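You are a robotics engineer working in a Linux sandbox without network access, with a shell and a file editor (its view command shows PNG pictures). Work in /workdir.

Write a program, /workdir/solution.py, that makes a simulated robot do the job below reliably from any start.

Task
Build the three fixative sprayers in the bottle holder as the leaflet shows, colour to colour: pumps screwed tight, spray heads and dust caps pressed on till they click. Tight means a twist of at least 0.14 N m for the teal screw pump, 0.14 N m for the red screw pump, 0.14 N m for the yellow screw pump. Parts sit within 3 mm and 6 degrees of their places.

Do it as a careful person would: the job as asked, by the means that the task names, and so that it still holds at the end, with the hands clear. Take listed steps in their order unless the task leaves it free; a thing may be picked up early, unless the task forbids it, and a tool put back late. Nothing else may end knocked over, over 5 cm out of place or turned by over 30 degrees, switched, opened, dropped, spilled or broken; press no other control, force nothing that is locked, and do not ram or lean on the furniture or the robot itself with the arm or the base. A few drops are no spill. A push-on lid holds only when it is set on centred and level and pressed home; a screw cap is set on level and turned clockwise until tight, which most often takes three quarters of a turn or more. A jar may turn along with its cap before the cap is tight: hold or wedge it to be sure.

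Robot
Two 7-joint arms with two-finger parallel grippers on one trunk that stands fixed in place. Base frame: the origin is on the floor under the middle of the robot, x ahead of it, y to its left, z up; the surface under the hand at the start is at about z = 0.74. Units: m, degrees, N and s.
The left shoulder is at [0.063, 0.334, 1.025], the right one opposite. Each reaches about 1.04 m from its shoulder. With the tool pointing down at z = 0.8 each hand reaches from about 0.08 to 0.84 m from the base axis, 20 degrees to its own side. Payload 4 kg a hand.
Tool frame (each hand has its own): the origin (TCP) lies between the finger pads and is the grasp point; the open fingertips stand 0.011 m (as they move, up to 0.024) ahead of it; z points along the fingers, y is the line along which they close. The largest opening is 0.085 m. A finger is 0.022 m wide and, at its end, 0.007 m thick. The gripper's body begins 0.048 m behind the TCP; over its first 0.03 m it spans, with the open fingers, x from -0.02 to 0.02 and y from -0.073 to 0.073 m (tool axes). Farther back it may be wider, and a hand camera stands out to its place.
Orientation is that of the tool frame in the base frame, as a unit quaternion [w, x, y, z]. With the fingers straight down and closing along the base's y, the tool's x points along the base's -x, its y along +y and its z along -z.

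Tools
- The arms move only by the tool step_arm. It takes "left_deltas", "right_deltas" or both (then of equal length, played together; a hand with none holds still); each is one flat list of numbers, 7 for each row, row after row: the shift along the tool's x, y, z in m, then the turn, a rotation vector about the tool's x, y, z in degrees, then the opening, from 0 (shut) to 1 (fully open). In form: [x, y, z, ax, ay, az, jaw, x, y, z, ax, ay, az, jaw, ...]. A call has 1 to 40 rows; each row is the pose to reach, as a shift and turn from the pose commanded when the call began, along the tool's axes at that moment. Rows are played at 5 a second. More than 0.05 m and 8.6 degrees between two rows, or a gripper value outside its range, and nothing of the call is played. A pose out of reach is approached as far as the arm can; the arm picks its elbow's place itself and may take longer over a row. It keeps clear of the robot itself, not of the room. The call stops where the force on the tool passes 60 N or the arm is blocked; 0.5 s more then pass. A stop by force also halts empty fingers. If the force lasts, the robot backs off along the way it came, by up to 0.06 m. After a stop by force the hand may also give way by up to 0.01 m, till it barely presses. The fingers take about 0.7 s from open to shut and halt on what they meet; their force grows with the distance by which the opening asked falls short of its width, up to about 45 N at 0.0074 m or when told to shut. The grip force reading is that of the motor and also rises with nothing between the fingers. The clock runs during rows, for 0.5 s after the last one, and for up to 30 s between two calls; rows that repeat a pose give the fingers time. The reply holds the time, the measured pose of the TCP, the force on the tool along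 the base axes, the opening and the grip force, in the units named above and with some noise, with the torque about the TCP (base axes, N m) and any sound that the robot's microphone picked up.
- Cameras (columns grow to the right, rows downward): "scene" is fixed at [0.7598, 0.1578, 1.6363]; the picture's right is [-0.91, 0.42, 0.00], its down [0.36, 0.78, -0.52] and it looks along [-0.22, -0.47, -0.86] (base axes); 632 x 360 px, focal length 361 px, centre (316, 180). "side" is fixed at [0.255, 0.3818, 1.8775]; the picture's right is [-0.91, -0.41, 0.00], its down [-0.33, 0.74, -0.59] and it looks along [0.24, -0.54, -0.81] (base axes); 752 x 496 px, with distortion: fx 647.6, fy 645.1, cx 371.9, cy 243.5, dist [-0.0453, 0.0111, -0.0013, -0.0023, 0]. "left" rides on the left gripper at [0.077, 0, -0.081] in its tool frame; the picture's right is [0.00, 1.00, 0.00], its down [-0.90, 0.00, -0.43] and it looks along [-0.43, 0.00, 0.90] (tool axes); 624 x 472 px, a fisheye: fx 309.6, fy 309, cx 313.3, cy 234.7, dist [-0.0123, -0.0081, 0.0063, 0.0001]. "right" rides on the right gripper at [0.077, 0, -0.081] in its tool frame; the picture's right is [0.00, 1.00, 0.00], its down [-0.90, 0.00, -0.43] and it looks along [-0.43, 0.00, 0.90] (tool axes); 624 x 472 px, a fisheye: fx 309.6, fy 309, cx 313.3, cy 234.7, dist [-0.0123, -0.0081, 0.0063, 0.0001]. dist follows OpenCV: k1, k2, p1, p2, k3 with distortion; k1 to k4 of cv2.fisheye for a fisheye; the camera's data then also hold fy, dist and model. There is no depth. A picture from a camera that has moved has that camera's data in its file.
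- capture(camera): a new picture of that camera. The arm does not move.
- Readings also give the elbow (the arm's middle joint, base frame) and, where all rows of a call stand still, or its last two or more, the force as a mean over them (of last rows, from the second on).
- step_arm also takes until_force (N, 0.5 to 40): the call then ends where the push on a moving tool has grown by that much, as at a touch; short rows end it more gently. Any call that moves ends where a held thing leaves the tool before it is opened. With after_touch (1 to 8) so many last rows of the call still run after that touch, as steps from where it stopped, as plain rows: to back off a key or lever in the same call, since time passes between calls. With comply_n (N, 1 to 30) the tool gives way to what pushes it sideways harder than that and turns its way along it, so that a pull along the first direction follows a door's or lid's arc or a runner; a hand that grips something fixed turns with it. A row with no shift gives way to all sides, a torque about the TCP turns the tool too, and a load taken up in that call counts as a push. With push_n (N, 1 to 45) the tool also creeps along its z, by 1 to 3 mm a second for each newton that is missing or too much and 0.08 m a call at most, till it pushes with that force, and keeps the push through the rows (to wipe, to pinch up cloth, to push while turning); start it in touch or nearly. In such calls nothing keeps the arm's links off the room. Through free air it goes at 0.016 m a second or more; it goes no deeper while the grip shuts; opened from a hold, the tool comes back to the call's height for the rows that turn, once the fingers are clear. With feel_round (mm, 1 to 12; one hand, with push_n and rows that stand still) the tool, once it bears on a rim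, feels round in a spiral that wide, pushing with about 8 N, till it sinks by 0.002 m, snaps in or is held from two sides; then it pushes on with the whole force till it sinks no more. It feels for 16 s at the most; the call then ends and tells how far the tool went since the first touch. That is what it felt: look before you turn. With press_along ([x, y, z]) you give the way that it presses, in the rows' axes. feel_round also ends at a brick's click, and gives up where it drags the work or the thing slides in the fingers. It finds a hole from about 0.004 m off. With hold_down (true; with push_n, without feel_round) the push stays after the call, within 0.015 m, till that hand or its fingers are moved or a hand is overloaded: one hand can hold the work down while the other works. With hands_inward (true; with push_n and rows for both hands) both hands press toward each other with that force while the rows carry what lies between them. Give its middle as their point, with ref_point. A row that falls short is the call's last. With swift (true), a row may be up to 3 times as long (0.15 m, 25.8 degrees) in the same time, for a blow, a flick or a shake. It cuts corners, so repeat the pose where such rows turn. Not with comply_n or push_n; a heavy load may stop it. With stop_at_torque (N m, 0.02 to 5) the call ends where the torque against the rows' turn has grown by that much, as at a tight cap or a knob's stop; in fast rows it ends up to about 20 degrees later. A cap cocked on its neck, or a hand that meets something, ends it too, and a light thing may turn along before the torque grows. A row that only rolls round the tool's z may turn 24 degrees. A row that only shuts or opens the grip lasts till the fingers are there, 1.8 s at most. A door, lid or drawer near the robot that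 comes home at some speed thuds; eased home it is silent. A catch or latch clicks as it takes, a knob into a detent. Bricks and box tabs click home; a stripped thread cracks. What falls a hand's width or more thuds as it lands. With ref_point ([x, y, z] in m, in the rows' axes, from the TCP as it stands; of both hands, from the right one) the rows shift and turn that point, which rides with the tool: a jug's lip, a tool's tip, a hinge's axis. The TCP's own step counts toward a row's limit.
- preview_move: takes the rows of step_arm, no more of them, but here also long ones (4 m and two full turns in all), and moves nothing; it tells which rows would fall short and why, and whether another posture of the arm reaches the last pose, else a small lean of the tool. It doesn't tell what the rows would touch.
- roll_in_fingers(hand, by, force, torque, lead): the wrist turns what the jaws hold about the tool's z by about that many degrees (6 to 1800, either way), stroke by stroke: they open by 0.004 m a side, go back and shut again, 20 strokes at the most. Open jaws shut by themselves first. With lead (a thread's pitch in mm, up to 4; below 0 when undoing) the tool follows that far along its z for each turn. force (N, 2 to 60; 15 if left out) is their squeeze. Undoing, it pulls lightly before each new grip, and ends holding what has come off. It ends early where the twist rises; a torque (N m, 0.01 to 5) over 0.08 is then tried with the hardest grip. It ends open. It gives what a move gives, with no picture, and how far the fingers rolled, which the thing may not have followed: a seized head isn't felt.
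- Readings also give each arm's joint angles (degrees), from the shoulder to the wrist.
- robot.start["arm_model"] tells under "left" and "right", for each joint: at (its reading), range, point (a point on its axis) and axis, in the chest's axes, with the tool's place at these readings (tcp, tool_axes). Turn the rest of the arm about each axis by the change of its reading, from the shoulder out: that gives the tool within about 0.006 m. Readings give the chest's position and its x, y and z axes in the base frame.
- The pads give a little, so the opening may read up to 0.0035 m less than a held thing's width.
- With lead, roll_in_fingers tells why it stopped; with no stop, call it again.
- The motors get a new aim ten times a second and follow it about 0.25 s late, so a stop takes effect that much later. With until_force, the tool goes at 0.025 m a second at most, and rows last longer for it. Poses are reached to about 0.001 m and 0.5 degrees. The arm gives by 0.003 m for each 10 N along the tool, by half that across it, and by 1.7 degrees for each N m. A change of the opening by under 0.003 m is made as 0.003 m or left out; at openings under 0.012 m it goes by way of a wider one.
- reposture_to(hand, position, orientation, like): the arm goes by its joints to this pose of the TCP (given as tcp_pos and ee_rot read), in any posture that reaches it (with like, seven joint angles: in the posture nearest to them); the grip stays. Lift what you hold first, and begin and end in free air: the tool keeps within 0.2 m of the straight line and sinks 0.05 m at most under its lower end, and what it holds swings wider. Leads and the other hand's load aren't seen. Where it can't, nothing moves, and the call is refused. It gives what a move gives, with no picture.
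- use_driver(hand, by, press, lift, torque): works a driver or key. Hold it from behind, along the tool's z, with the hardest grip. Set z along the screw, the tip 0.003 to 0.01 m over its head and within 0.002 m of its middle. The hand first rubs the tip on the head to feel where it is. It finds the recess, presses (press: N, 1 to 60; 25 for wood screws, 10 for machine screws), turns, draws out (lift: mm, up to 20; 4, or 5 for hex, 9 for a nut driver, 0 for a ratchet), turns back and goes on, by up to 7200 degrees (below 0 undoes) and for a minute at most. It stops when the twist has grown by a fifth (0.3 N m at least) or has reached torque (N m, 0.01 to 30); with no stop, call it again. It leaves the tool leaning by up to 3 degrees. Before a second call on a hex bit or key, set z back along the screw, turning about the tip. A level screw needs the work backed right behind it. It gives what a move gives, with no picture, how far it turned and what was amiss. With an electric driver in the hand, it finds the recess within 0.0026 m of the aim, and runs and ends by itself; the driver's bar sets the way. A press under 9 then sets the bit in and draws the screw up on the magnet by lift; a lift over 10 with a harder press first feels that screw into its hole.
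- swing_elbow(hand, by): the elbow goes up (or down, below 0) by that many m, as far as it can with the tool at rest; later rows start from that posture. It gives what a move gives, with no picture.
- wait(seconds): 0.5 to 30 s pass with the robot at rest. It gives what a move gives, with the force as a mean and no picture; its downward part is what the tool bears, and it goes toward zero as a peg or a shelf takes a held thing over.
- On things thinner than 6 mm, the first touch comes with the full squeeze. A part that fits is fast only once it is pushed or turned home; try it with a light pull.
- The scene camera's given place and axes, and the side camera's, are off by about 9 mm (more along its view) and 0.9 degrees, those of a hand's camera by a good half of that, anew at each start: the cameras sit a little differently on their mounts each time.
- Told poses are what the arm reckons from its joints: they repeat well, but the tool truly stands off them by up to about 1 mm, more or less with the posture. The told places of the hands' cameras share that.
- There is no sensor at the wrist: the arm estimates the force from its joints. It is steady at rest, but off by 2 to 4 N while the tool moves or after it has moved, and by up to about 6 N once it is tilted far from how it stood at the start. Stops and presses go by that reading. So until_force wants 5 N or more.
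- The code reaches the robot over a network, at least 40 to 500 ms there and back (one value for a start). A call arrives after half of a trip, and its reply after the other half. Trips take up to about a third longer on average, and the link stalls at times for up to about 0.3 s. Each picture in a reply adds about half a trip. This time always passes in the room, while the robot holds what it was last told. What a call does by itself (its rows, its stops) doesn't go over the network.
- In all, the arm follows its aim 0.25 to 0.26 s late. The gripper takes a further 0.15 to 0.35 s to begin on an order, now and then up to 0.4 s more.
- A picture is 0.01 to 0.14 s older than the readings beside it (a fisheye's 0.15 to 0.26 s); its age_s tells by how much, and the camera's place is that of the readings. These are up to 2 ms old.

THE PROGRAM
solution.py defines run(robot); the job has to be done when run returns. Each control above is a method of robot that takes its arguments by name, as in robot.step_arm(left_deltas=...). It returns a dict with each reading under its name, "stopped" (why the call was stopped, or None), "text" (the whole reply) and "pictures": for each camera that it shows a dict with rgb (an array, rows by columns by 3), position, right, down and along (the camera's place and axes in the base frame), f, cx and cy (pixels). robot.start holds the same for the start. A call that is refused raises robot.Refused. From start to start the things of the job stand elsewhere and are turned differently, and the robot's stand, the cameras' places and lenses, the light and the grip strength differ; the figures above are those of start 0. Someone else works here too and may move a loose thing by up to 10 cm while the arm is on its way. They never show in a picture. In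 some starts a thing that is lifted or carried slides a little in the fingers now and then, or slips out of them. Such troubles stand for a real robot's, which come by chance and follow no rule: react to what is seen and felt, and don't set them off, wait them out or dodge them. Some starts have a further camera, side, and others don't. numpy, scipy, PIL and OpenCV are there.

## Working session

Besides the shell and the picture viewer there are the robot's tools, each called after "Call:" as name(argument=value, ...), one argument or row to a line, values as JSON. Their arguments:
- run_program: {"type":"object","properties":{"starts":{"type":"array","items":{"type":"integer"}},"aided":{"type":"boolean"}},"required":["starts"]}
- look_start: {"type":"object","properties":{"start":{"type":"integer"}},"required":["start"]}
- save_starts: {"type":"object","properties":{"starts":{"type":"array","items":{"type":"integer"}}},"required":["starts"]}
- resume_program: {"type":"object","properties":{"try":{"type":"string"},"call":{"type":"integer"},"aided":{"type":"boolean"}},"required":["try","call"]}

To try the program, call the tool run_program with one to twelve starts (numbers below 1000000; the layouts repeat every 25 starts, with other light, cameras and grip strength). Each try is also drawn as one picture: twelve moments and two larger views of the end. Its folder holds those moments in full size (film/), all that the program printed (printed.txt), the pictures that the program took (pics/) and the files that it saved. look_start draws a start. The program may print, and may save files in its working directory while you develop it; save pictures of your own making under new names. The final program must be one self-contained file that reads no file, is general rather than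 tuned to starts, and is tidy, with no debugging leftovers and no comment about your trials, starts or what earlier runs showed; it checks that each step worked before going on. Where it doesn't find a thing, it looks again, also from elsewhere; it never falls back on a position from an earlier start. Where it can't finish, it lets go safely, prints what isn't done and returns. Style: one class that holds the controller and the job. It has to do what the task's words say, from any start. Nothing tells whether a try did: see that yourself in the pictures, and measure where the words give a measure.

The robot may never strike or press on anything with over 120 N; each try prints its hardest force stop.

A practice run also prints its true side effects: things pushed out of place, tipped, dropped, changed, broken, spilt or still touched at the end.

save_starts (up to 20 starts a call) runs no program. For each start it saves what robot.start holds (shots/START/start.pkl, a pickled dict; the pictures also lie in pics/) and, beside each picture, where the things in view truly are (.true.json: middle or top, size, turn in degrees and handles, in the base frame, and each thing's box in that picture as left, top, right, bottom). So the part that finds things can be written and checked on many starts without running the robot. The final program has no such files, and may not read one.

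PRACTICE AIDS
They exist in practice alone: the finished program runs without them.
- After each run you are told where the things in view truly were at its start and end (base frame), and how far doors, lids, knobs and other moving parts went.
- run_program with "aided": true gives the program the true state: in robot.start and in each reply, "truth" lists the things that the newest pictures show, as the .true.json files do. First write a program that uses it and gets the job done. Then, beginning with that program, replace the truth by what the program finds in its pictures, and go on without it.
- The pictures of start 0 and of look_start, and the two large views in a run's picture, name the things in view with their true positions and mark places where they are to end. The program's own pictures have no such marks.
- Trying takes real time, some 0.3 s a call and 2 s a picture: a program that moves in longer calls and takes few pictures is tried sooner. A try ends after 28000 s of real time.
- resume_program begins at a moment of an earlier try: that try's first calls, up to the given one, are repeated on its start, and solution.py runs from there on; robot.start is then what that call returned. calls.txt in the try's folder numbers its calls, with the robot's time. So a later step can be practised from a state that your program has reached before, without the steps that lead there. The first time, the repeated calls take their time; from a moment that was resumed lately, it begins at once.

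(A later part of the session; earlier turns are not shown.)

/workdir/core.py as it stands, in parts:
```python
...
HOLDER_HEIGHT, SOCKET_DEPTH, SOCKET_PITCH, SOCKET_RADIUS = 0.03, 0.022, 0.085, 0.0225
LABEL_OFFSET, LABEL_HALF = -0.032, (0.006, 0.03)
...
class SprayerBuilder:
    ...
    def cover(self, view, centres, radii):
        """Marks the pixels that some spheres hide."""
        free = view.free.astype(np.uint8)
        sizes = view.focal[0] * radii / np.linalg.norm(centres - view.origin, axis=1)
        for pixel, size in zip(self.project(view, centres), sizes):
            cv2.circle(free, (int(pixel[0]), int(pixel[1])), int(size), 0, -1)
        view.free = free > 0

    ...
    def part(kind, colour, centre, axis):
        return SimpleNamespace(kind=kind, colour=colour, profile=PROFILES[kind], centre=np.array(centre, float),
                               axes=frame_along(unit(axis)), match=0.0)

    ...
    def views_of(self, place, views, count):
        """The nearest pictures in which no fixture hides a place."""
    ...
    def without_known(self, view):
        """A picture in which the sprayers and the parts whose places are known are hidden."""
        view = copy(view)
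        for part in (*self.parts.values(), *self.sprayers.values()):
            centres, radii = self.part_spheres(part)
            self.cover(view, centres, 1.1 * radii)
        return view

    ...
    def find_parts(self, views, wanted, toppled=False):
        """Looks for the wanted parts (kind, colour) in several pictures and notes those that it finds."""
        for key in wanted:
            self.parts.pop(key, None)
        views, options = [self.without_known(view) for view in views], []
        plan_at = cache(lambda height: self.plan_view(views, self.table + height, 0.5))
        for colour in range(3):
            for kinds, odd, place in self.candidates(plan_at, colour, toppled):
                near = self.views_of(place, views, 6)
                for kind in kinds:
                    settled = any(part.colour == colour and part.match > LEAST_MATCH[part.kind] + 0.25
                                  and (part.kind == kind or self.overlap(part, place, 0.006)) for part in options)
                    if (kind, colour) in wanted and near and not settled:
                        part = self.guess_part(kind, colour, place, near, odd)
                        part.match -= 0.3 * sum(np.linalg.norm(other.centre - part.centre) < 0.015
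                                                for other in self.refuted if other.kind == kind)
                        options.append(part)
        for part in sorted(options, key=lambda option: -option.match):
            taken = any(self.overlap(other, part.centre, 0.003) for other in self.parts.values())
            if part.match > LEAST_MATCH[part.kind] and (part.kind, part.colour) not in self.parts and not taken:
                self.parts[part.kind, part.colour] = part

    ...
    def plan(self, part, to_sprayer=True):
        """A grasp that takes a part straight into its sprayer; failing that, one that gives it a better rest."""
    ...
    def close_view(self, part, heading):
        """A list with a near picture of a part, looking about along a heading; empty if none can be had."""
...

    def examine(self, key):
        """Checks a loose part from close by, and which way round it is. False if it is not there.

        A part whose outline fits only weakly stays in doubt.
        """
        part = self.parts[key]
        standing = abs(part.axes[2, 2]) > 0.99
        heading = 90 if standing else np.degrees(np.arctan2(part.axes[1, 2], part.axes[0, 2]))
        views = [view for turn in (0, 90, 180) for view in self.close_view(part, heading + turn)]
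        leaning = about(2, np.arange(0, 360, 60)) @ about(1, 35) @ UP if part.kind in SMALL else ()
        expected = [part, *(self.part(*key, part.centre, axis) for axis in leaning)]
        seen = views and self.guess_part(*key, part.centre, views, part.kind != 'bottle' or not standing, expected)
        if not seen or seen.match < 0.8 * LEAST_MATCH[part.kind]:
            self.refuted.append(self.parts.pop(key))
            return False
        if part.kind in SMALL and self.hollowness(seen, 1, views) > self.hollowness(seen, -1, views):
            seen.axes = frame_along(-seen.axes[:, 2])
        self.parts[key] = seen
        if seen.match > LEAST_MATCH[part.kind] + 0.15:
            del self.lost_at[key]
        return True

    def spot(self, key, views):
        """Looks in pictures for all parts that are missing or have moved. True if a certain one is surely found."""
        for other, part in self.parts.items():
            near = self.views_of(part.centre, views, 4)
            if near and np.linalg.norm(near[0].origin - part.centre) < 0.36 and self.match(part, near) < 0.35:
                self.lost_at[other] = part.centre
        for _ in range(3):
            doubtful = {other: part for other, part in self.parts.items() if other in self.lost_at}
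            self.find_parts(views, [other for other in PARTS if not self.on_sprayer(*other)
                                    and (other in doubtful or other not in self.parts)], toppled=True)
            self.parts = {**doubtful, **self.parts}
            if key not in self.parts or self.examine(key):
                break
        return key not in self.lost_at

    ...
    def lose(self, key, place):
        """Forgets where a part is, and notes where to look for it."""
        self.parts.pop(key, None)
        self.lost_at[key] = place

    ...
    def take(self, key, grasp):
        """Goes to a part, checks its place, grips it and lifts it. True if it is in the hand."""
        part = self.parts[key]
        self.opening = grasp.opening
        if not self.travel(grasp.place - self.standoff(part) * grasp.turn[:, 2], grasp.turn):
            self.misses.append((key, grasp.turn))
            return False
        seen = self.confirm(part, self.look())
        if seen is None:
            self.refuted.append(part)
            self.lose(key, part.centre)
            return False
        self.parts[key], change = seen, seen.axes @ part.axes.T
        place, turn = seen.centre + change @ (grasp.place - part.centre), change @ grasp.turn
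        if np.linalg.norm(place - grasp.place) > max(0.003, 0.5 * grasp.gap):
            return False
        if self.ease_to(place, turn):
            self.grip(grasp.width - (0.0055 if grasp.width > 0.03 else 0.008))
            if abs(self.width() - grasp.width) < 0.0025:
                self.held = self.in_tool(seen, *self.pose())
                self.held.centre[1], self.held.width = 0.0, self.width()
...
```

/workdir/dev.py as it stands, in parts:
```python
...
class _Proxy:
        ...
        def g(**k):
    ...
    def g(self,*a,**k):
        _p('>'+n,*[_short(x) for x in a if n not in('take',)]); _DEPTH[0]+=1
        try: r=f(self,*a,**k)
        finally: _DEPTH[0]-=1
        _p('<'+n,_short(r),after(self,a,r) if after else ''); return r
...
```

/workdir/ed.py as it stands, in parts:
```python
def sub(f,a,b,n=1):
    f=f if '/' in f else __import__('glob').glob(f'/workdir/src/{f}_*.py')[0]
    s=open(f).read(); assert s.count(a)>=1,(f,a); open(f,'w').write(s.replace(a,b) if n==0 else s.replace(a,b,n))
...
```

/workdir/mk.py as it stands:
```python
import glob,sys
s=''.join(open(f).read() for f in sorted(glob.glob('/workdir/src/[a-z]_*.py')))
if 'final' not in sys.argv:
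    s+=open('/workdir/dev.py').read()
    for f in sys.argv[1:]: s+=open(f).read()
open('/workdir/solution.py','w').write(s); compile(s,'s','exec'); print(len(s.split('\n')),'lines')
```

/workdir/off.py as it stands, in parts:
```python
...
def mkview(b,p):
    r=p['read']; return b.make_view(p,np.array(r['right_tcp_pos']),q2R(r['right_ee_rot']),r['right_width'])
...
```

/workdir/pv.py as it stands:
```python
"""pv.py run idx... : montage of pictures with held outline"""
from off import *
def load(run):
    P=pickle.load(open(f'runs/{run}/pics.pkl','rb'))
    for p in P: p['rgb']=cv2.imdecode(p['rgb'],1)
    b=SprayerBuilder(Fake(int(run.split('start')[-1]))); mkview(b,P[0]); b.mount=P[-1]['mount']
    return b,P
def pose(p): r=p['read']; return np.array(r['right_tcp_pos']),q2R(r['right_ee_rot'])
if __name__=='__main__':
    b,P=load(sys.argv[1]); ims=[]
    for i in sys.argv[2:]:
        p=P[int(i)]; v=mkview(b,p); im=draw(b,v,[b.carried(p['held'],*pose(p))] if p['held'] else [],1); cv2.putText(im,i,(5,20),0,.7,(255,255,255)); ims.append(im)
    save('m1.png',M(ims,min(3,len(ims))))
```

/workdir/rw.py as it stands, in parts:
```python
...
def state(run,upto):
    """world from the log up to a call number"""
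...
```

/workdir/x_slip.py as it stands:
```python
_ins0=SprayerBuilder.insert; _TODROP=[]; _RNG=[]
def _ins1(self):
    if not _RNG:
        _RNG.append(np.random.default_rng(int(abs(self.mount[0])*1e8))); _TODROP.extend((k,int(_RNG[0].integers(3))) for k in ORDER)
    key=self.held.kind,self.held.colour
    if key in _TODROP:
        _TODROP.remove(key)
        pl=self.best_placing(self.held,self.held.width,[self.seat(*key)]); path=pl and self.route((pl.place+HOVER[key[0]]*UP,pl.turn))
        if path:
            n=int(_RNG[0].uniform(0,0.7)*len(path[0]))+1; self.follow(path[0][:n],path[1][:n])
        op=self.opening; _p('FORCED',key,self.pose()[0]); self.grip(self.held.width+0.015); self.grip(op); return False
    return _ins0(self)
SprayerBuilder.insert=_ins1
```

View /workdir/m1.png

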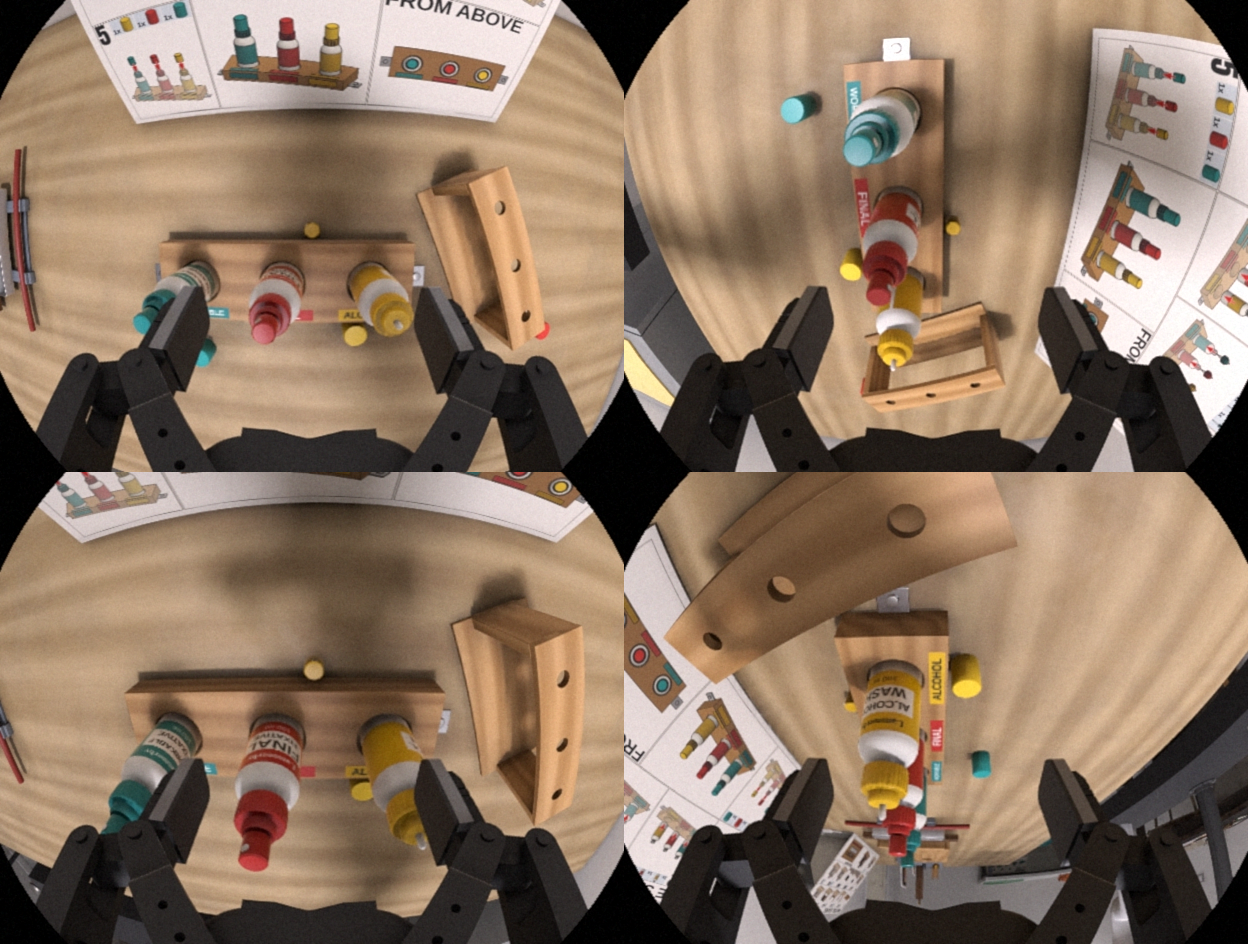

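```bash
cd /workdir && sed -n 1,260p src/c_vision.py
```

```text
    # ------------------------------------------------------------------ pictures

    def look(self):
        """Takes a picture with the working hand's camera."""
        picture = self.robot.capture(camera='right')['pictures']['right']
        return self.make_view(picture, *self.pose(), self.width())

    def make_view(self, picture, place, turn, width):
        view = SimpleNamespace(
            told_origin=np.array(picture['position']),
            told_axes=np.array([picture['right'], picture['down'], picture['along']]),
            focal=np.array([picture['f'], picture['fy']]), middle=np.array([picture['cx'], picture['cy']]),
            lens=picture['dist'], rgb=cv2.GaussianBlur(picture['rgb'].astype(np.float32), (0, 0), 0.6))
        self.apply_mount(view)
        rows, columns = np.indices(view.rgb.shape[:2])
        view.free = view.lit = np.hypot(columns - view.middle[0], rows - view.middle[1]) < picture['f']
        centres, radii = self.hand_spheres(width)
        ahead = centres[:, 2] > -0.095
        self.cover(view, place + centres[ahead] @ turn.T, radii[ahead] + 0.004)
        self.read_colours(view)
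        return view

    def cover(self, view, centres, radii):
        """Marks the pixels that some spheres hide."""
        free = view.free.astype(np.uint8)
        sizes = view.focal[0] * radii / np.linalg.norm(centres - view.origin, axis=1)
        for pixel, size in zip(self.project(view, centres), sizes):
            cv2.circle(free, (int(pixel[0]), int(pixel[1])), int(size), 0, -1)
        view.free = free > 0

    def apply_mount(self, view):
        view.origin = view.told_origin + self.mount[:3] @ view.told_axes
        view.axes = Rotation.from_rotvec(self.mount[3:]).as_matrix().T @ view.told_axes

    def read_colours(self, view):
        """Turns a picture into evidence per surface; the wooden table gives the white balance."""
        log = np.log(view.rgb + 8)
        redness, blueness = log[..., 0] - log[..., 1], log[..., 2] - log[..., 1]
        if self.table_tint is None:
            table = view.free & (view.rgb[..., 1] > 50) & (redness - blueness > 0.1)
            self.table_tint = np.median(redness[table]), np.median(blueness[table])
        redness, blueness = redness - self.table_tint[0], blueness - self.table_tint[1]
        off_wood = redness + 0.7 * blueness
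        cool = ramp(-off_wood, 0.08, 0.25)
        neutral = ramp(np.abs(off_wood), 0.2, 0.1)
        view.evidence = np.stack([
            cool * ramp(blueness, -0.15, 0.0) * ramp(-redness, 0.15, 0.3),
            ramp(off_wood, 0.15, 0.4),
            cool * ramp(-blueness, 0.12, 0.3),
            neutral * ramp(blueness - redness, 0.06, 0.2) * ramp(view.rgb[..., 1], 35, 60),
            -log.mean(axis=-1),
            neutral * ramp(redness - blueness, 0.05, 0.25)], axis=-1).astype(np.float32)

    @staticmethod
    def project(view, points):
        local = (points - view.origin) @ view.axes.T
        radius = np.hypot(local[..., 0], local[..., 1]) + 1e-12
        angle = np.arctan2(radius, local[..., 2])
        bent = angle * np.polyval([*view.lens[3::-1], 1.0], np.minimum(angle, 1.3) ** 2)
        return local[..., :2] * (bent / radius)[..., None] * view.focal + view.middle

    @staticmethod
    def in_sight(view, pixels):
        """Which pixels lie in the picture and are not covered by the fingers."""
        height, width = view.free.shape
        column, row = pixels[..., 0].astype(int), pixels[..., 1].astype(int)
        inside = (column > 2) & (column < width - 3) & (row > 2) & (row < height - 3)
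        return inside & view.free[row.clip(0, height - 1), column.clip(0, width - 1)]

    @staticmethod
    def sample(image, pixels):
        return cv2.remap(image, pixels.astype(np.float32), None, cv2.INTER_LINEAR,
                         borderMode=cv2.BORDER_REPLICATE)

    def behind_leaflet(self, points, eye):
        if self.leaflet is None:
            return np.zeros(points.shape[:-1], bool)
        sheet = self.leaflet.axes @ about(1, LEAFLET_LEAN - 90)
        points, eye = (points - self.leaflet.centre) @ sheet, (eye - self.leaflet.centre) @ sheet
        crossing = eye[1] + (points[..., 1] - eye[1]) * eye[2] / np.maximum(eye[2] - points[..., 2], 1e-6)
        return (points[..., 2] < 0) & (np.abs(crossing) < LEAFLET_HALF_WIDTH)

    def plan_view(self, views, height, farthest=np.inf):
        """The evidence of several pictures laid onto a level plane and averaged."""
        points = np.dstack([self.grid, np.full(self.grid.shape[:2], height)])
        total, count = 0.0, 0.0
        for view in views:
            pixels = self.project(view, points)
            distance = np.linalg.norm(points - view.origin, axis=-1)
            seen = self.in_sight(view, pixels) & ~self.behind_leaflet(points, view.origin) & (distance < farthest)
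            weight = (seen * (0.3 / distance) ** 2).astype(np.float32)[..., None]
            total, count = total + weight * self.sample(view.evidence, pixels), count + weight
        return total / np.maximum(count, 0.3)

    # ------------------------------------------------------------------ outlines

    @staticmethod
    def ring(centre, radius, surface, count=24):
        """A level circle: points, tangents, outward directions and the surface inside."""
        out = about(2, np.arange(count) * 360 / count)[:, :, 0]
        return centre + radius * out, np.cross(UP, out), out, np.full(count, surface)

    @staticmethod
    def rectangle(centre, half, surface, spacing, axes=np.eye(3)):
        """The border of a rectangle in the plane of the first two axes, in the form of `ring`."""
        sides = []
        for across, along in ((0, 1), (1, 0)):
            count = max(2, int(2 * half[along] / spacing))
            steps = ((np.arange(count) + 0.5) / count * 2 - 1)[:, None] * half[along] * axes[:, along]
            for out in (axes[:, across], -axes[:, across]):
                sides.append((centre + half[across] * out + 0.9 * steps, np.tile(axes[:, along], (count, 1)),
                              np.tile(out, (count, 1)), np.full(count, surface)))
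        return tuple(np.concatenate(column) for column in zip(*sides))

    def fixture(self, kind, centre, yaw, slots=None):
        """The holder, the pump stand or the leaflet: its edges, and boxes that enclose it."""
        level = np.eye(3)
        if kind == 'holder':
            edges = []
            for y, colour in zip(SOCKET_PITCH * np.array([1, 0, -1]), slots):
                edges += [self.ring([0, y, 0], SOCKET_RADIUS, DARK, 40),
                          self.rectangle([LABEL_OFFSET, y, 0], LABEL_HALF, colour, 0.004)]
            boxes = [((0, 0, -0.015), (0.04, 0.13, 0.015), level), ((0, 0, -0.026), (0.01, 0.15, 0.004), level)]
        elif kind == 'stand':
            edges = [self.rectangle(np.zeros(3), RAIL_HALF, WOOD, 0.005)]
            edges += [self.ring([x, 0, 0], 0.006, DARK, 8) for x in (-0.055, 0, 0.055)]
            boxes = [((0, 0, -0.012), (*RAIL_HALF, 0.012), level), ((0, 0, -0.088), (0.085, 0.04, 0.004), level)]
            boxes += [((x, 0, -0.046), (0.007, RAIL_HALF[1], 0.046), level) for x in (-0.078, 0.078)]
        else:
            sheet = about(1, LEAFLET_LEAN - 90)
            edges = [self.rectangle(0.148 * sheet[:, 0], (0.148, LEAFLET_HALF_WIDTH), WHITE, 0.008, sheet)]
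            edges = [tuple(column[edges[0][0][:, 2] < 0.1] for column in edges[0])]
            boxes = [(sheet @ [0.148, 0, -0.03], (0.156, LEAFLET_HALF_WIDTH, 0.03), sheet),
                     ((0.15, 0, 0.08), (0.05, LEAFLET_HALF_WIDTH, 0.09), level)]
        return SimpleNamespace(kind=kind, centre=np.array(centre, float), axes=about(2, yaw), slots=slots,
                               edges=tuple(np.concatenate(column) for column in zip(*edges)), boxes=boxes)

    @staticmethod
    def part(kind, colour, centre, axis):
        return SimpleNamespace(kind=kind, colour=colour, profile=PROFILES[kind], centre=np.array(centre, float),
                               axes=frame_along(unit(axis)), match=0.0)

    def seat(self, kind, colour, raised=0.0):
        """A part as it sits in its sprayer, on what stands there already."""
        if kind == 'bottle' or colour not in self.sprayers:
            socket = SOCKET_PITCH * (1 - self.holder.slots.index(colour))
            place = self.holder.centre + socket * self.holder.axes[:, 1]
        else:
            place = self.sprayers[colour].centre
        return self.part(kind, colour, [*place[:2], self.holder.centre[2] + SEAT[kind] + raised], UP)

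    def sprayer(self, kind, colour, raised=0.0):
        """The outside of a sprayer whose topmost part is of the given kind."""
        top, profile = self.seat(kind, colour, raised), list(PROFILES['bottle'][1:])
        for upper in ORDER[1:ORDER.index(kind) + 1]:
            shift = SEAT[upper] - SEAT['bottle'] + raised * (upper == kind)
            pieces = [(low + shift, high + shift, radius, surface)
                      for low, high, radius, surface in PROFILES[upper] if high > 0]
            profile = [(low, min(high, pieces[0][0]), radius, surface)
                       for low, high, radius, surface in profile if low < pieces[0][0]] + pieces
        top.centre[2] = self.holder.centre[2] + SEAT['bottle'] + raised * (kind == 'bottle')
        top.profile, top.raised = profile, raised
        return top

    def outline(self, thing, eye):
        """The edges of a thing that show from a place: points, tangents, outward directions, surfaces."""
        if thing.kind not in PROFILES:
            points, tangents, outward, surfaces = thing.edges
            return thing.centre + points @ thing.axes.T, tangents @ thing.axes.T, outward @ thing.axes.T, surfaces
        axis = thing.axes[:, 2]
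        height = (eye - thing.centre) @ axis
        aside = eye - thing.centre - height * axis + 1e-6 * thing.axes[:, 0]
        axes = np.column_stack([unit(aside), np.cross(axis, unit(aside)), axis])
        points, tangents, outward, surfaces = self.part_outline(thing, np.linalg.norm(aside), height)
        return (thing.centre + points @ axes.T, tangents @ axes.T, outward @ axes.T,
                np.where(surfaces == OWN, thing.colour, surfaces))

    def part_outline(self, part, aside, height):
        """A part's outline in its own frame, seen from (aside, 0, height)."""
        eye, profile, pieces = np.array([aside, 0, height]), part.profile, []
        for index, (low, high, radius, _) in enumerate(profile):
            limb = np.degrees(np.arccos(min(1.0, radius / aside)))
            count = int((high - low) * np.sin(np.arctan2(aside, abs(height))) / 0.0025 + 0.5) if limb > 0 else 0
            along = (low + (np.arange(count) + 0.5) / max(count, 1) * (high - low))[:, None] * UP
            for out in about(2, [limb, -limb])[:, :, 0]:
                pieces.append((radius * out + along, 0 * along + UP, 0 * along + out, index))
            turns = np.linspace(-177, 183, 8 if radius < 0.005 else 32, endpoint=False)
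            for end, sign in ((low, -1), (high, 1)):
                face_shows = sign * (height - end) > 0
                out = about(2, turns[(np.abs(turns) > limb) == face_shows])[:, :, 0]
                pieces.append((radius * out + end * UP, np.cross(UP, out), out + sign * UP, index))
        points, tangents, outward = (np.concatenate([piece[i] for piece in pieces]) for i in range(3))
        owner = np.concatenate([np.full(len(piece[0]), piece[3]) for piece in pieces])
        low, high, radius, surface = np.array(profile).T
        normal = unit(np.cross(tangents, points - eye))
        normal *= np.sign(np.sum(normal * outward, axis=1))[:, None]
        # An edge shows where the ray just inside it meets its own piece first, and the ray just
        # outside meets another surface or nothing.
        ray = (points + np.array([-0.0001, 0.0005])[:, None, None] * normal - eye)[:, :, None]
        ends = np.sort([(low - height) / (ray[..., 2] + 1e-9), (high - height) / (ray[..., 2] + 1e-9)], axis=0)
        nearest = np.clip(-aside * ray[..., 0] / (ray[..., 0] ** 2 + ray[..., 1] ** 2), *ends)
        hits = np.hypot(aside + nearest * ray[..., 0], nearest * ray[..., 1]) < radius
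        first = np.where(hits, np.abs(height - (low + high) / 2), np.inf).argmin(axis=-1)
        keep = (first[0] == owner) & ~(hits[1].any(axis=-1) & (surface[first[1]] == surface[owner]))
        edges = [(points[keep], tangents[keep], normal[keep], surface[owner][keep].astype(int))]
        if part.kind == 'bottle' and height - high[-1] > 0.5 * aside:
            edges.append(self.ring(high[-1] * UP, BORES['bottle'], DARK, 32))
        return tuple(np.concatenate(column) for column in zip(*edges))

    def find_edges(self, view, thing, reach):
        """Searches the picture across each point of a thing's outline, up to `reach` pixels.

        Gives the points, how their pixels move across the edge per metre, the gaps to the edges
        found (pixels) and the contrast there (0 to 1).
        """
        points, tangents, outward, surfaces = self.outline(thing, view.origin)
        pixels = self.project(view, points[:, None] + 1e-4 * np.vstack([np.zeros(3), np.eye(3)]))
        seen = self.in_sight(view, pixels[:, 0])
        if seen.sum() < 4:
            return np.zeros((0, 3)), np.zeros((0, 3)), np.zeros(0), np.zeros(0)
        slope = (pixels[seen, 1:] - pixels[seen, :1]) / 1e-4
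        across = unit(np.einsum('nij,ni->nj', slope, tangents[seen]))[:, ::-1] * [1, -1]
        across *= np.sign(np.einsum('nij,ni,nj->n', slope, outward[seen], across))[:, None]
        offsets = np.arange(-reach - 2.5, reach + 2.6, 0.5)
        lines = pixels[seen, :1] + offsets[:, None] * across[:, None]
        rows = np.arange(len(lines))
        evidence, rgb = self.sample(view.evidence, lines)[rows, :, surfaces[seen]], self.sample(view.rgb, lines)
        step, change = (ndimage.correlate1d(values, np.array([1, 1, 1, 0, 0, 0, -1, -1, -1]) / 3, axis=1)[:, 4:-4]
                        for values in (evidence, np.log(rgb + 8)))
        step = np.where(surfaces[seen, None] == PALE, np.linalg.norm(change, axis=-1), step)
        slopes = np.linalg.norm(rgb[:, 2:] - rgb[:, :-2], axis=-1)[:, 3:-3]
        offsets = offsets[4:-4]
        strength = np.clip(step, 0, 0.5) * np.sqrt(slopes) * np.exp(-0.5 * (offsets / reach) ** 2)
        best = strength[:, 1:-1].argmax(axis=1) + 1
        best = np.clip(best + np.stack([slopes[rows, best + i] for i in (-1, 0, 1)]).argmax(axis=0) - 1,
                       1, len(offsets) - 2)
        before, peak, after = (slopes[rows, best + i] for i in (-1, 0, 1))
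        gaps = offsets[best] + 0.25 * np.clip((after - before) / np.maximum(2 * peak - before - after, 1e-6), -1, 1)
        return points[seen], np.einsum('nij,nj->ni', slope, across), gaps, ramp(step[rows, best], 0.05, 0.35)

    def fit(self, thing, views, spread, frame=np.eye(3), reaches=(6, 3, 2), mount_spread=None):
        """Moves a thing's model onto its edges in the pictures.

        `spread` is how far it may be off: three shifts (m) and three turns (degrees) in `frame`.
        With `mount_spread` the camera's place on the hand is corrected as well.
        """
        to_radians = np.array([1, 1, 1, *np.radians([1, 1, 1])])
        spread = np.concatenate([to_radians * six for six in (spread, mount_spread) if six])
        moved = np.zeros(len(spread))
        for reach in reaches:
            rows, gaps, contrasts = [], [], []
            for view in views:
                points, slope, gap, contrast = self.find_edges(view, thing, reach)
                columns = [slope @ frame, np.cross(points - thing.centre, slope) @ frame]
                if mount_spread:
                    columns += [-slope @ view.axes.T, -np.cross(points - view.origin, slope) @ view.axes.T]
                rows.append(np.hstack(columns) * spread)
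                gaps.append(gap)
                contrasts.append(contrast)
```

```bash
cd /workdir && sed -n 260,300p src/c_vision.py; cat ed.py; cat t11.py | head -40; cat tfind.py | head -30; nproc
```

```text
                contrasts.append(contrast)
            rows, gaps, contrasts = np.vstack(rows), np.concatenate(gaps), np.concatenate(contrasts)
            step = np.zeros(len(spread))
            for scale in np.geomspace(reach, max(0.4, reach / 6), 6):
                weighted = rows.T * contrasts / (1 + ((gaps - rows @ step) / scale) ** 2)
                step = np.linalg.solve(weighted @ rows + np.eye(len(spread)), weighted @ gaps - moved)
            moved += step
            step = step * spread
            thing.centre = thing.centre + frame @ step[:3]
            thing.axes = Rotation.from_rotvec(frame @ step[3:6]).as_matrix() @ thing.axes
            if mount_spread:
                self.mount = self.mount + step[6:]
                for view in views:
                    self.apply_mount(view)
        thing.match = self.match(thing, views)
        return thing

    def match(self, thing, views, tolerance=1.3):
        """The share of a thing's outline that the pictures confirm; the poorer pictures count less."""
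        shares, weights = [], []
        for view in views:
            points, _, gaps, contrast = self.find_edges(view, thing, 2 * tolerance)
            if len(points) >= 16:
                shares.append(np.mean(contrast * ramp(np.abs(gaps), 1.5 * tolerance, 0.7 * tolerance)))
                weights.append(len(points) / np.linalg.norm(thing.centre - view.origin) ** 2)
        if not shares:
            return 0.0
        weights = np.array(weights) * (np.array(shares) + 0.15)
        return float(np.average(shares, weights=weights))

    def hollowness(self, part, end, views):
        """How much more vivid than its middle the rim of an end (1, -1) of a head or cap is, if that end shows."""
        (_, half, radius, _), bore, ratios = part.profile[0], BORES[part.kind], []
        outward, circle = end * part.axes[:, 2], about(2, np.arange(0, 360, 15))[:, :, 0] @ part.axes.T
        radii = np.concatenate([np.linspace(0.1, 0.7, 4) * bore, np.linspace(bore - 0.0005, radius, 6)])
        for view in views:
            seen = self.fit(copy(part), [view], (0.001, 0.001, 0.001, 2, 2, 2), reaches=(3, 2))
            face = seen.centre + half * outward
            pixels = self.project(view, face + radii[:, None, None] * circle)
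            shows = angle_between(view.origin - face, outward) < 69 and self.in_sight(view, pixels).all()
            if shows and seen.match > 0.3:
def sub(f,a,b,n=1):
    f=f if '/' in f else __import__('glob').glob(f'/workdir/src/{f}_*.py')[0]
    s=open(f).read(); assert s.count(a)>=1,(f,a); open(f,'w').write(s.replace(a,b) if n==0 else s.replace(a,b,n))
def cut(f,a,b,new):
    """replace from marker a up to (not including) marker b"""
    f=f if '/' in f else __import__('glob').glob(f'/workdir/src/{f}_*.py')[0]
    s=open(f).read(); i=s.index(a); j=s.index(b,i+1) if b else len(s); open(f,'w').write(s[:i]+new+s[j:])
"""MC: pumps near the stand; contact with the true stand on the way out and on the route"""
from rw import *
rng=np.random.default_rng(int(sys.argv[1])); N=int(sys.argv[2]); t0=time.time(); out=[]
def exact(S): return [(S.centre+S.axes@m,S.axes,np.array(h)) for m,h in [((0,0,-0.005),(0.085,0.022,0.005)),((0.08,0,-0.046),(0.005,0.022,0.046)),((-0.08,0,-0.046),(0.005,0.022,0.046)),((0,0,-0.088),(0.085,0.04,0.004))]]
def fine(b,places,turns,held,E):
    C,R=b.hand_spheres(held.width); c,r=b.part_spheres(held); C=np.vstack([C,c]); R=np.concatenate([R,r])
    pts=places[:,None]+C@turns.swapaxes(-1,-2)
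    pts=np.concatenate([pts[:-1]+s*(pts[1:]-pts[:-1]) for s in np.linspace(0,1,12)])
    return (b.distance(pts,E)-R).min()
def setpose(b,p,t,w):
    x,y,z,ww=Rotation.from_matrix(t).as_quat(); b.state=dict(b.state,right_tcp_pos=p,right_ee_rot=[ww,x,y,z],right_width=w); b.opening=w-0.008
def trial(b,p,tag):
    E=exact(b.stand); key=(p.kind,p.colour); b.parts[key]=p; b.held=None; g=b.plan(p)
    if not g: return print(tag,'no grasp')
    held=b.in_tool(p,g.place,g.turn); held.width=g.width; b.parts.pop(key); b.held=held
    s=g.place+0.006*UP; t1=time.time(); end,gap=b.way_out(s,g.turn,held,b.solids(near=s)); t1=time.time()-t1
    f1=fine(b,np.linspace(s,end,5),np.array([g.turn]*5),held,E)
    setpose(b,end,g.turn,g.width)
    pl=b.best_placing(held,g.width,[b.seat(*key)]) if g.direct else next(filter(None,(b.best_placing(held,g.width,t) for t in b.rests(held))),None)
    path=pl and b.route((pl.place+(HOVER[p.kind] if g.direct else .05)*UP,pl.turn))
    f2=fine(b,np.vstack([end,path[0]]),np.array([g.turn,*path[1]]),held,E) if path else np.nan
    out.append((gap,f1,f2))
    if not min(gap,f1)>0.002 or not f2>0.002 or N==0: print(tag,g.direct,f'gap {gap*1e3:.1f} true {f1*1e3:.1f} route {f2*1e3:.1f} way',((end-s)/.08).round(2),'s',(((p.centre-b.stand.centre)@b.stand.axes)[:2]*1000).round(),(p.axes[:,2]@b.stand.axes).round(1),f'{t1:.2f}s')
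if N==0:
    for run in sorted(glob.glob('runs/027_*')):
        for c in range(3):
            b=state(run[5:],0)
            for cc in range(3): b.parts.pop(('bottle',cc)); b.sprayers[cc]=b.sprayer('bottle',cc)
            if ('pump',c) in b.parts: trial(b,b.parts['pump',c],f'{run[-3:]} {c}')
for i in range(N):
    run='027_start'+str(rng.choice([100,102,103,105,107,111,113,114,118,120])); b=state(run,0); c=0
    for cc in range(3): b.parts.pop(('bottle',cc)); b.sprayers[cc]=b.sprayer('bottle',cc)
    b.parts.pop(('pump',c),None); S=b.solids()
    while True:
        p=b.part('pump',c,[*(b.stand.centre[:2]+rng.uniform(-.17,.17,2)),b.table+.0145],unit(about(2,rng.uniform(0,360))[:,0]+.02*UP)); C,r=b.part_spheres(p)
        if (b.distance(C,S)-r).min()>0.0005 and (b.distance(C,exact(b.stand))-r).min()<0.015: break
    trial(b,p,run[-3:])
o=np.array(out); print(len(o),'contacts out',(o[:,1]<0).sum(),'route',(o[:,2]<0).sum(),'no route',np.isnan(o[:,2]).sum(),time.time()-t0)
from off import *
for run in RUNS[int(sys.argv[1])::2]:
    b,V,th=world(run); t0=time.time(); b.find_clutter(V); b.find_parts(V,ALL); out=[]
    for k,c in ALL:
        p=b.parts.get((k,c)); T=np.array(th[NAME[k]%COLOURS[c]]['centre'])
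        out.append(f'{k}{c} MISSING' if p is None else f'{k[0]}{np.linalg.norm(tcentre(p)-T)*1000:.0f}/{p.match*100:.0f}')
    print(run[14:],' '.join(out),len(b.clutter),round(time.time()-t0,1))
2
```

```bash
cd /workdir && rm -rf src_v3 && cp -r src src_v3 && python3 tfind.py 0 > o1.txt & cd /workdir && sleep 3 && python3 tfind.py 1 > o2.txt; wait; cd /workdir && python3 - <<'E'
from ed import *
sub('d','''        """A picture in which the sprayers and the parts whose places are known are hidden."""
        view = copy(view)
''','''        """A picture in which the holder's labels, the sprayers and the parts whose places are known are hidden."""
        view = copy(view)
        labels = np.array([(LABEL_OFFSET, slot * SOCKET_PITCH + along * LABEL_HALF[1], 0.0)
                           for slot, along in product((1, 0, -1), np.linspace(-0.9, 0.9, 12))])
        self.cover(view, self.holder.centre + labels @ self.holder.axes.T, np.full(len(labels), 1.2 * LABEL_HALF[0]))
''')
sub('d','part.match -= 0.3 * sum(','part.match -= 0.2 * sum(')
sub('g','''    def examine(self, key):
        """Checks a loose part from close by, and which way round it is. False if it is not there.

        A part whose outline fits only weakly stays in doubt.
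''','''    def examine(self, key, earlier=()):
        """Checks a loose part from close by, and which way round it is. False if it is not there.

        `earlier` pictures make up for sides that the hand cannot get to. A weak fit stays in doubt.
''')
sub('g','''for view in self.close_view(part, heading + turn)]
''','''for view in self.close_view(part, heading + turn)]
        views += self.views_of(part.centre, earlier, 3 - len(views))
''')
sub('g','if key not in self.parts or self.examine(key):','if key not in self.parts or self.examine(key, views):')
sub('g','''            self.refuted.append(part)
            self.lose(key, part.centre)
''','''            self.refuted.append(part)
            self.misses.append((key, grasp.turn))
            self.lose(key, part.centre)
''')
E
cat o1.txt o2.txt
```

```text
0 b1/74 b1/78 b1/71 p2/84 p1/97 p2/95 h2/99 h2/99 h2/91 c3/81 c2/96 c1/97 1 5.6
2 b1/73 b1/69 b1/72 p2/96 p1/81 p1/93 h1/90 h1/99 h2/91 c1/86 c2/98 c1/81 1 5.6
5 b2/79 b3/73 b2/75 p0/93 p1/94 p1/93 h2/100 h2/89 h2/96 c1/88 c2/96 c2/97 1 5.4
7 b2/73 b2/78 b2/71 p2/94 p2/80 p1/94 h3/92 h3/91 h2/85 c3/91 c2/98 c2/98 1 5.1
9 b1/75 b1/76 b1/73 p1/95 p2/92 p1/90 h2/89 h1/96 h2/95 c2/96 c3/99 c2/98 1 6.3
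11 b1/74 b2/63 b2/74 p2/84 p2/92 p3/77 h2/82 h2/99 h2/88 c2/99 c2/98 c2/92 1 6.1
1 b2/69 b2/75 b2/77 p2/94 p2/88 p1/90 h2/82 h2/98 h2/88 c2/100 c2/99 c2/99 1 6.0
3 b2/77 b1/72 b1/65 p1/86 p1/86 p0/90 h2/92 h2/99 h1/90 c2/96 c2/97 c2/98 1 5.4
6 b1/80 b1/76 b1/74 p1/93 p2/95 p2/96 h1/84 h1/93 h1/84 c2/99 c1/97 c2/90 1 5.0
8 b2/79 b2/65 b2/71 p2/84 p2/82 p2/94 h2/95 h2/93 h2/85 c3/87 c2/100 c2/99 1 5.2
10 b1/70 b2/66 b1/69 p2/92 p2/95 p1/94 h1/82 h1/99 h2/87 c2/98 c2/92 c1/96 1 5.1
24 b2/65 b1/74 b1/71 p1/70 p2/96 p1/90 h2/95 h2/84 h1/90 c2/98 c1/78 c2/91 1 6.1
```

```bash
cd /workdir && python3 -c "import off" && (python3 tfind.py 0 > o1b.txt & python3 tfind.py 1 > o2b.txt; wait); cat o1b.txt o2b.txt; cat rw.py
```

```text
0 b1/74 b1/78 b1/71 p2/84 p1/97 p2/95 h2/99 h2/99 h2/91 c3/81 c2/96 c1/97 1 5.6
2 b1/73 b1/69 b1/72 p2/96 p1/81 p1/93 h1/90 h1/99 h2/91 c1/86 c2/98 c1/81 1 5.5
5 b2/79 b3/73 b2/75 p0/93 p1/94 p1/93 h2/100 h2/89 h2/96 c1/88 c2/96 c2/97 1 6.1
7 b2/73 b2/78 b2/71 p2/94 p2/80 p1/94 h3/92 h3/91 h2/85 c3/91 c2/98 c2/98 1 5.5
9 b1/75 b1/76 b1/73 p1/95 p2/92 p1/90 h2/89 h1/96 h2/95 c2/96 c3/99 c2/98 1 6.3
11 b1/74 b2/63 b2/74 p2/84 p2/92 p3/77 h2/82 h2/99 h2/88 c2/99 c2/98 c2/92 1 5.2
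1 b2/69 b2/75 b2/77 p2/94 p2/88 p1/90 h2/82 h2/98 h2/88 c2/100 c2/99 c2/99 1 5.8
3 b2/77 b1/72 b1/65 p1/86 p1/86 p0/90 h2/92 h2/99 h1/90 c2/96 c2/97 c2/98 1 5.5
6 b1/80 b1/76 b1/74 p1/93 p2/95 p2/96 h1/84 h1/93 h1/84 c2/99 c1/97 c2/90 1 6.4
8 b2/79 b2/65 b2/71 p2/84 p2/82 p2/94 h2/95 h2/93 h2/85 c3/87 c2/100 c2/99 1 5.0
10 b1/70 b2/66 b1/69 p2/92 p2/95 p1/94 h1/82 h1/99 h2/87 c2/98 c2/92 c1/96 1 6.4
24 b2/65 b1/74 b1/71 p1/70 p2/96 p1/90 h2/95 h2/84 h1/90 c2/98 c1/78 c2/91 1 5.8
from rp import *
def state(run,upto):
    """world from the log up to a call number"""
    f=f'ws_{run}.pkl'
    if os.path.exists(f): b,T=pickle.load(open(f,'rb'))
    else: b,P,T=world(run); b.robot=None; pickle.dump((b,T),open(f,'wb'))
    for l in T.split('\n'):
        m=re.match(r'\s*#(\d+)',l)
        if m and int(m.group(1))>upto: break
        m=re.match(r'\s*>fit_part (\w+) (\d)',l)
        if m: key=(m.group(1),int(m.group(2)))
        m=re.match(r"\s*>plan ([a-z]+)(\d) \[([^\]]*)\] ax \[([^\]]*)\]",l)
        if m: b.parts[m.group(1),int(m.group(2))]=b.part(m.group(1),int(m.group(2)),np.array(m.group(3).split(),float),np.array(m.group(4).split(),float))
        if '<insert True' in l: b.parts.pop(key,None); b.sprayers[key[1]]=b.sprayer(*key)
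    return b
```

```bash
cd /workdir && cat > t15.py <<'E'
from rw import *
from pv import load
run='033_start322'; b=state(run,541); _,P=load(run); key=('head',2)
print(list(b.parts),list(b.sprayers))
def V(ids): return [mkview(b,P[i]) for i in ids]
for ids,close in (((66,67,68,69),(70,)),(tuple(range(74,83)),(70,))):
    b.refuted=[]; b.lose(key,np.array([.75,-.37,.9])); it=iter([V(close)]+[[]]*20); b.close_view=lambda *a: next(it)
    r=b.spot(key,V(ids)); p=b.parts.get(key); print(ids,r,p and (p.centre,p.axes[:,2].round(2),round(p.match,2)),len(b.refuted))
    if p: g=b.plan(p); print('  grasp',g and (g.place,g.turn[:,2].round(2),round(g.gap,4),g.direct))
E
python3 t15.py; python3 t14.py f | cut -c1-150 | head -12
```

```text
[('cap', 0), ('head', 2), ('cap', 1), ('cap', 2)] [0, 1, 2]
(66, 67, 68, 69) False (array([ 0.749, -0.37 ,  0.747]), array([ 0., -0.,  1.]), 0.61) 0
  grasp (array([ 0.757, -0.369,  0.767]), array([-0.,  0., -1.]), np.float64(0.0028), True)
(74, 75, 76, 77, 78, 79, 80, 81, 82) False (array([ 0.749, -0.37 ,  0.749]), array([0., 0., 1.]), 0.46) 0
  grasp (array([ 0.757, -0.369,  0.776]), array([-0., -0., -1.]), np.float64(0.0015), False)
(65, 66) (array([0.665, 0.051, 0.751]), array([-0.009,  0.377, -0.926]), 0.99)
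    namespace(place=array([0.665, 0.042, 0.77 ]), turn=array([[-0.001, -1.   , -0.01 ],
       [-0.992, -0.   ,  0.125],
       [-0.125,  0.01 , -0.992]]), width=0.0144, opening=0.0324, score=np.float64(2.5455033757391403), gap=np.float64(0.0022227659674817855), direct=F
(122, 123) (array([0.665, 0.057, 0.747]), array([-0.,  0., -1.]), 0.94)
    None
(75, 76, 77) (array([ 0.617, -0.405,  0.774]), array([0.06 , 0.981, 0.186]), 0.49)
(87, 88, 89) (array([ 0.617, -0.447,  0.775]), array([-0.103,  0.977, -0.186]), 0.44)
(94, 95, 96) (array([ 0.616, -0.406,  0.767]), array([-0.107, -0.597, -0.795]), 0.57)
(101, 102, 103) (array([ 0.618, -0.447,  0.775]), array([-0.149,  0.976, -0.159]), 0.42)
(104, 105, 106) (array([ 0.616, -0.406,  0.767]), array([-0.052, -0.637, -0.769]), 0.51)
(129, 130, 131) (array([ 0.616, -0.406,  0.768]), array([-0.084, -0.622, -0.778]), 0.59)
```

```bash
cd /workdir && python3 mk.py x_slip.py
```

```text
1622 lines
```

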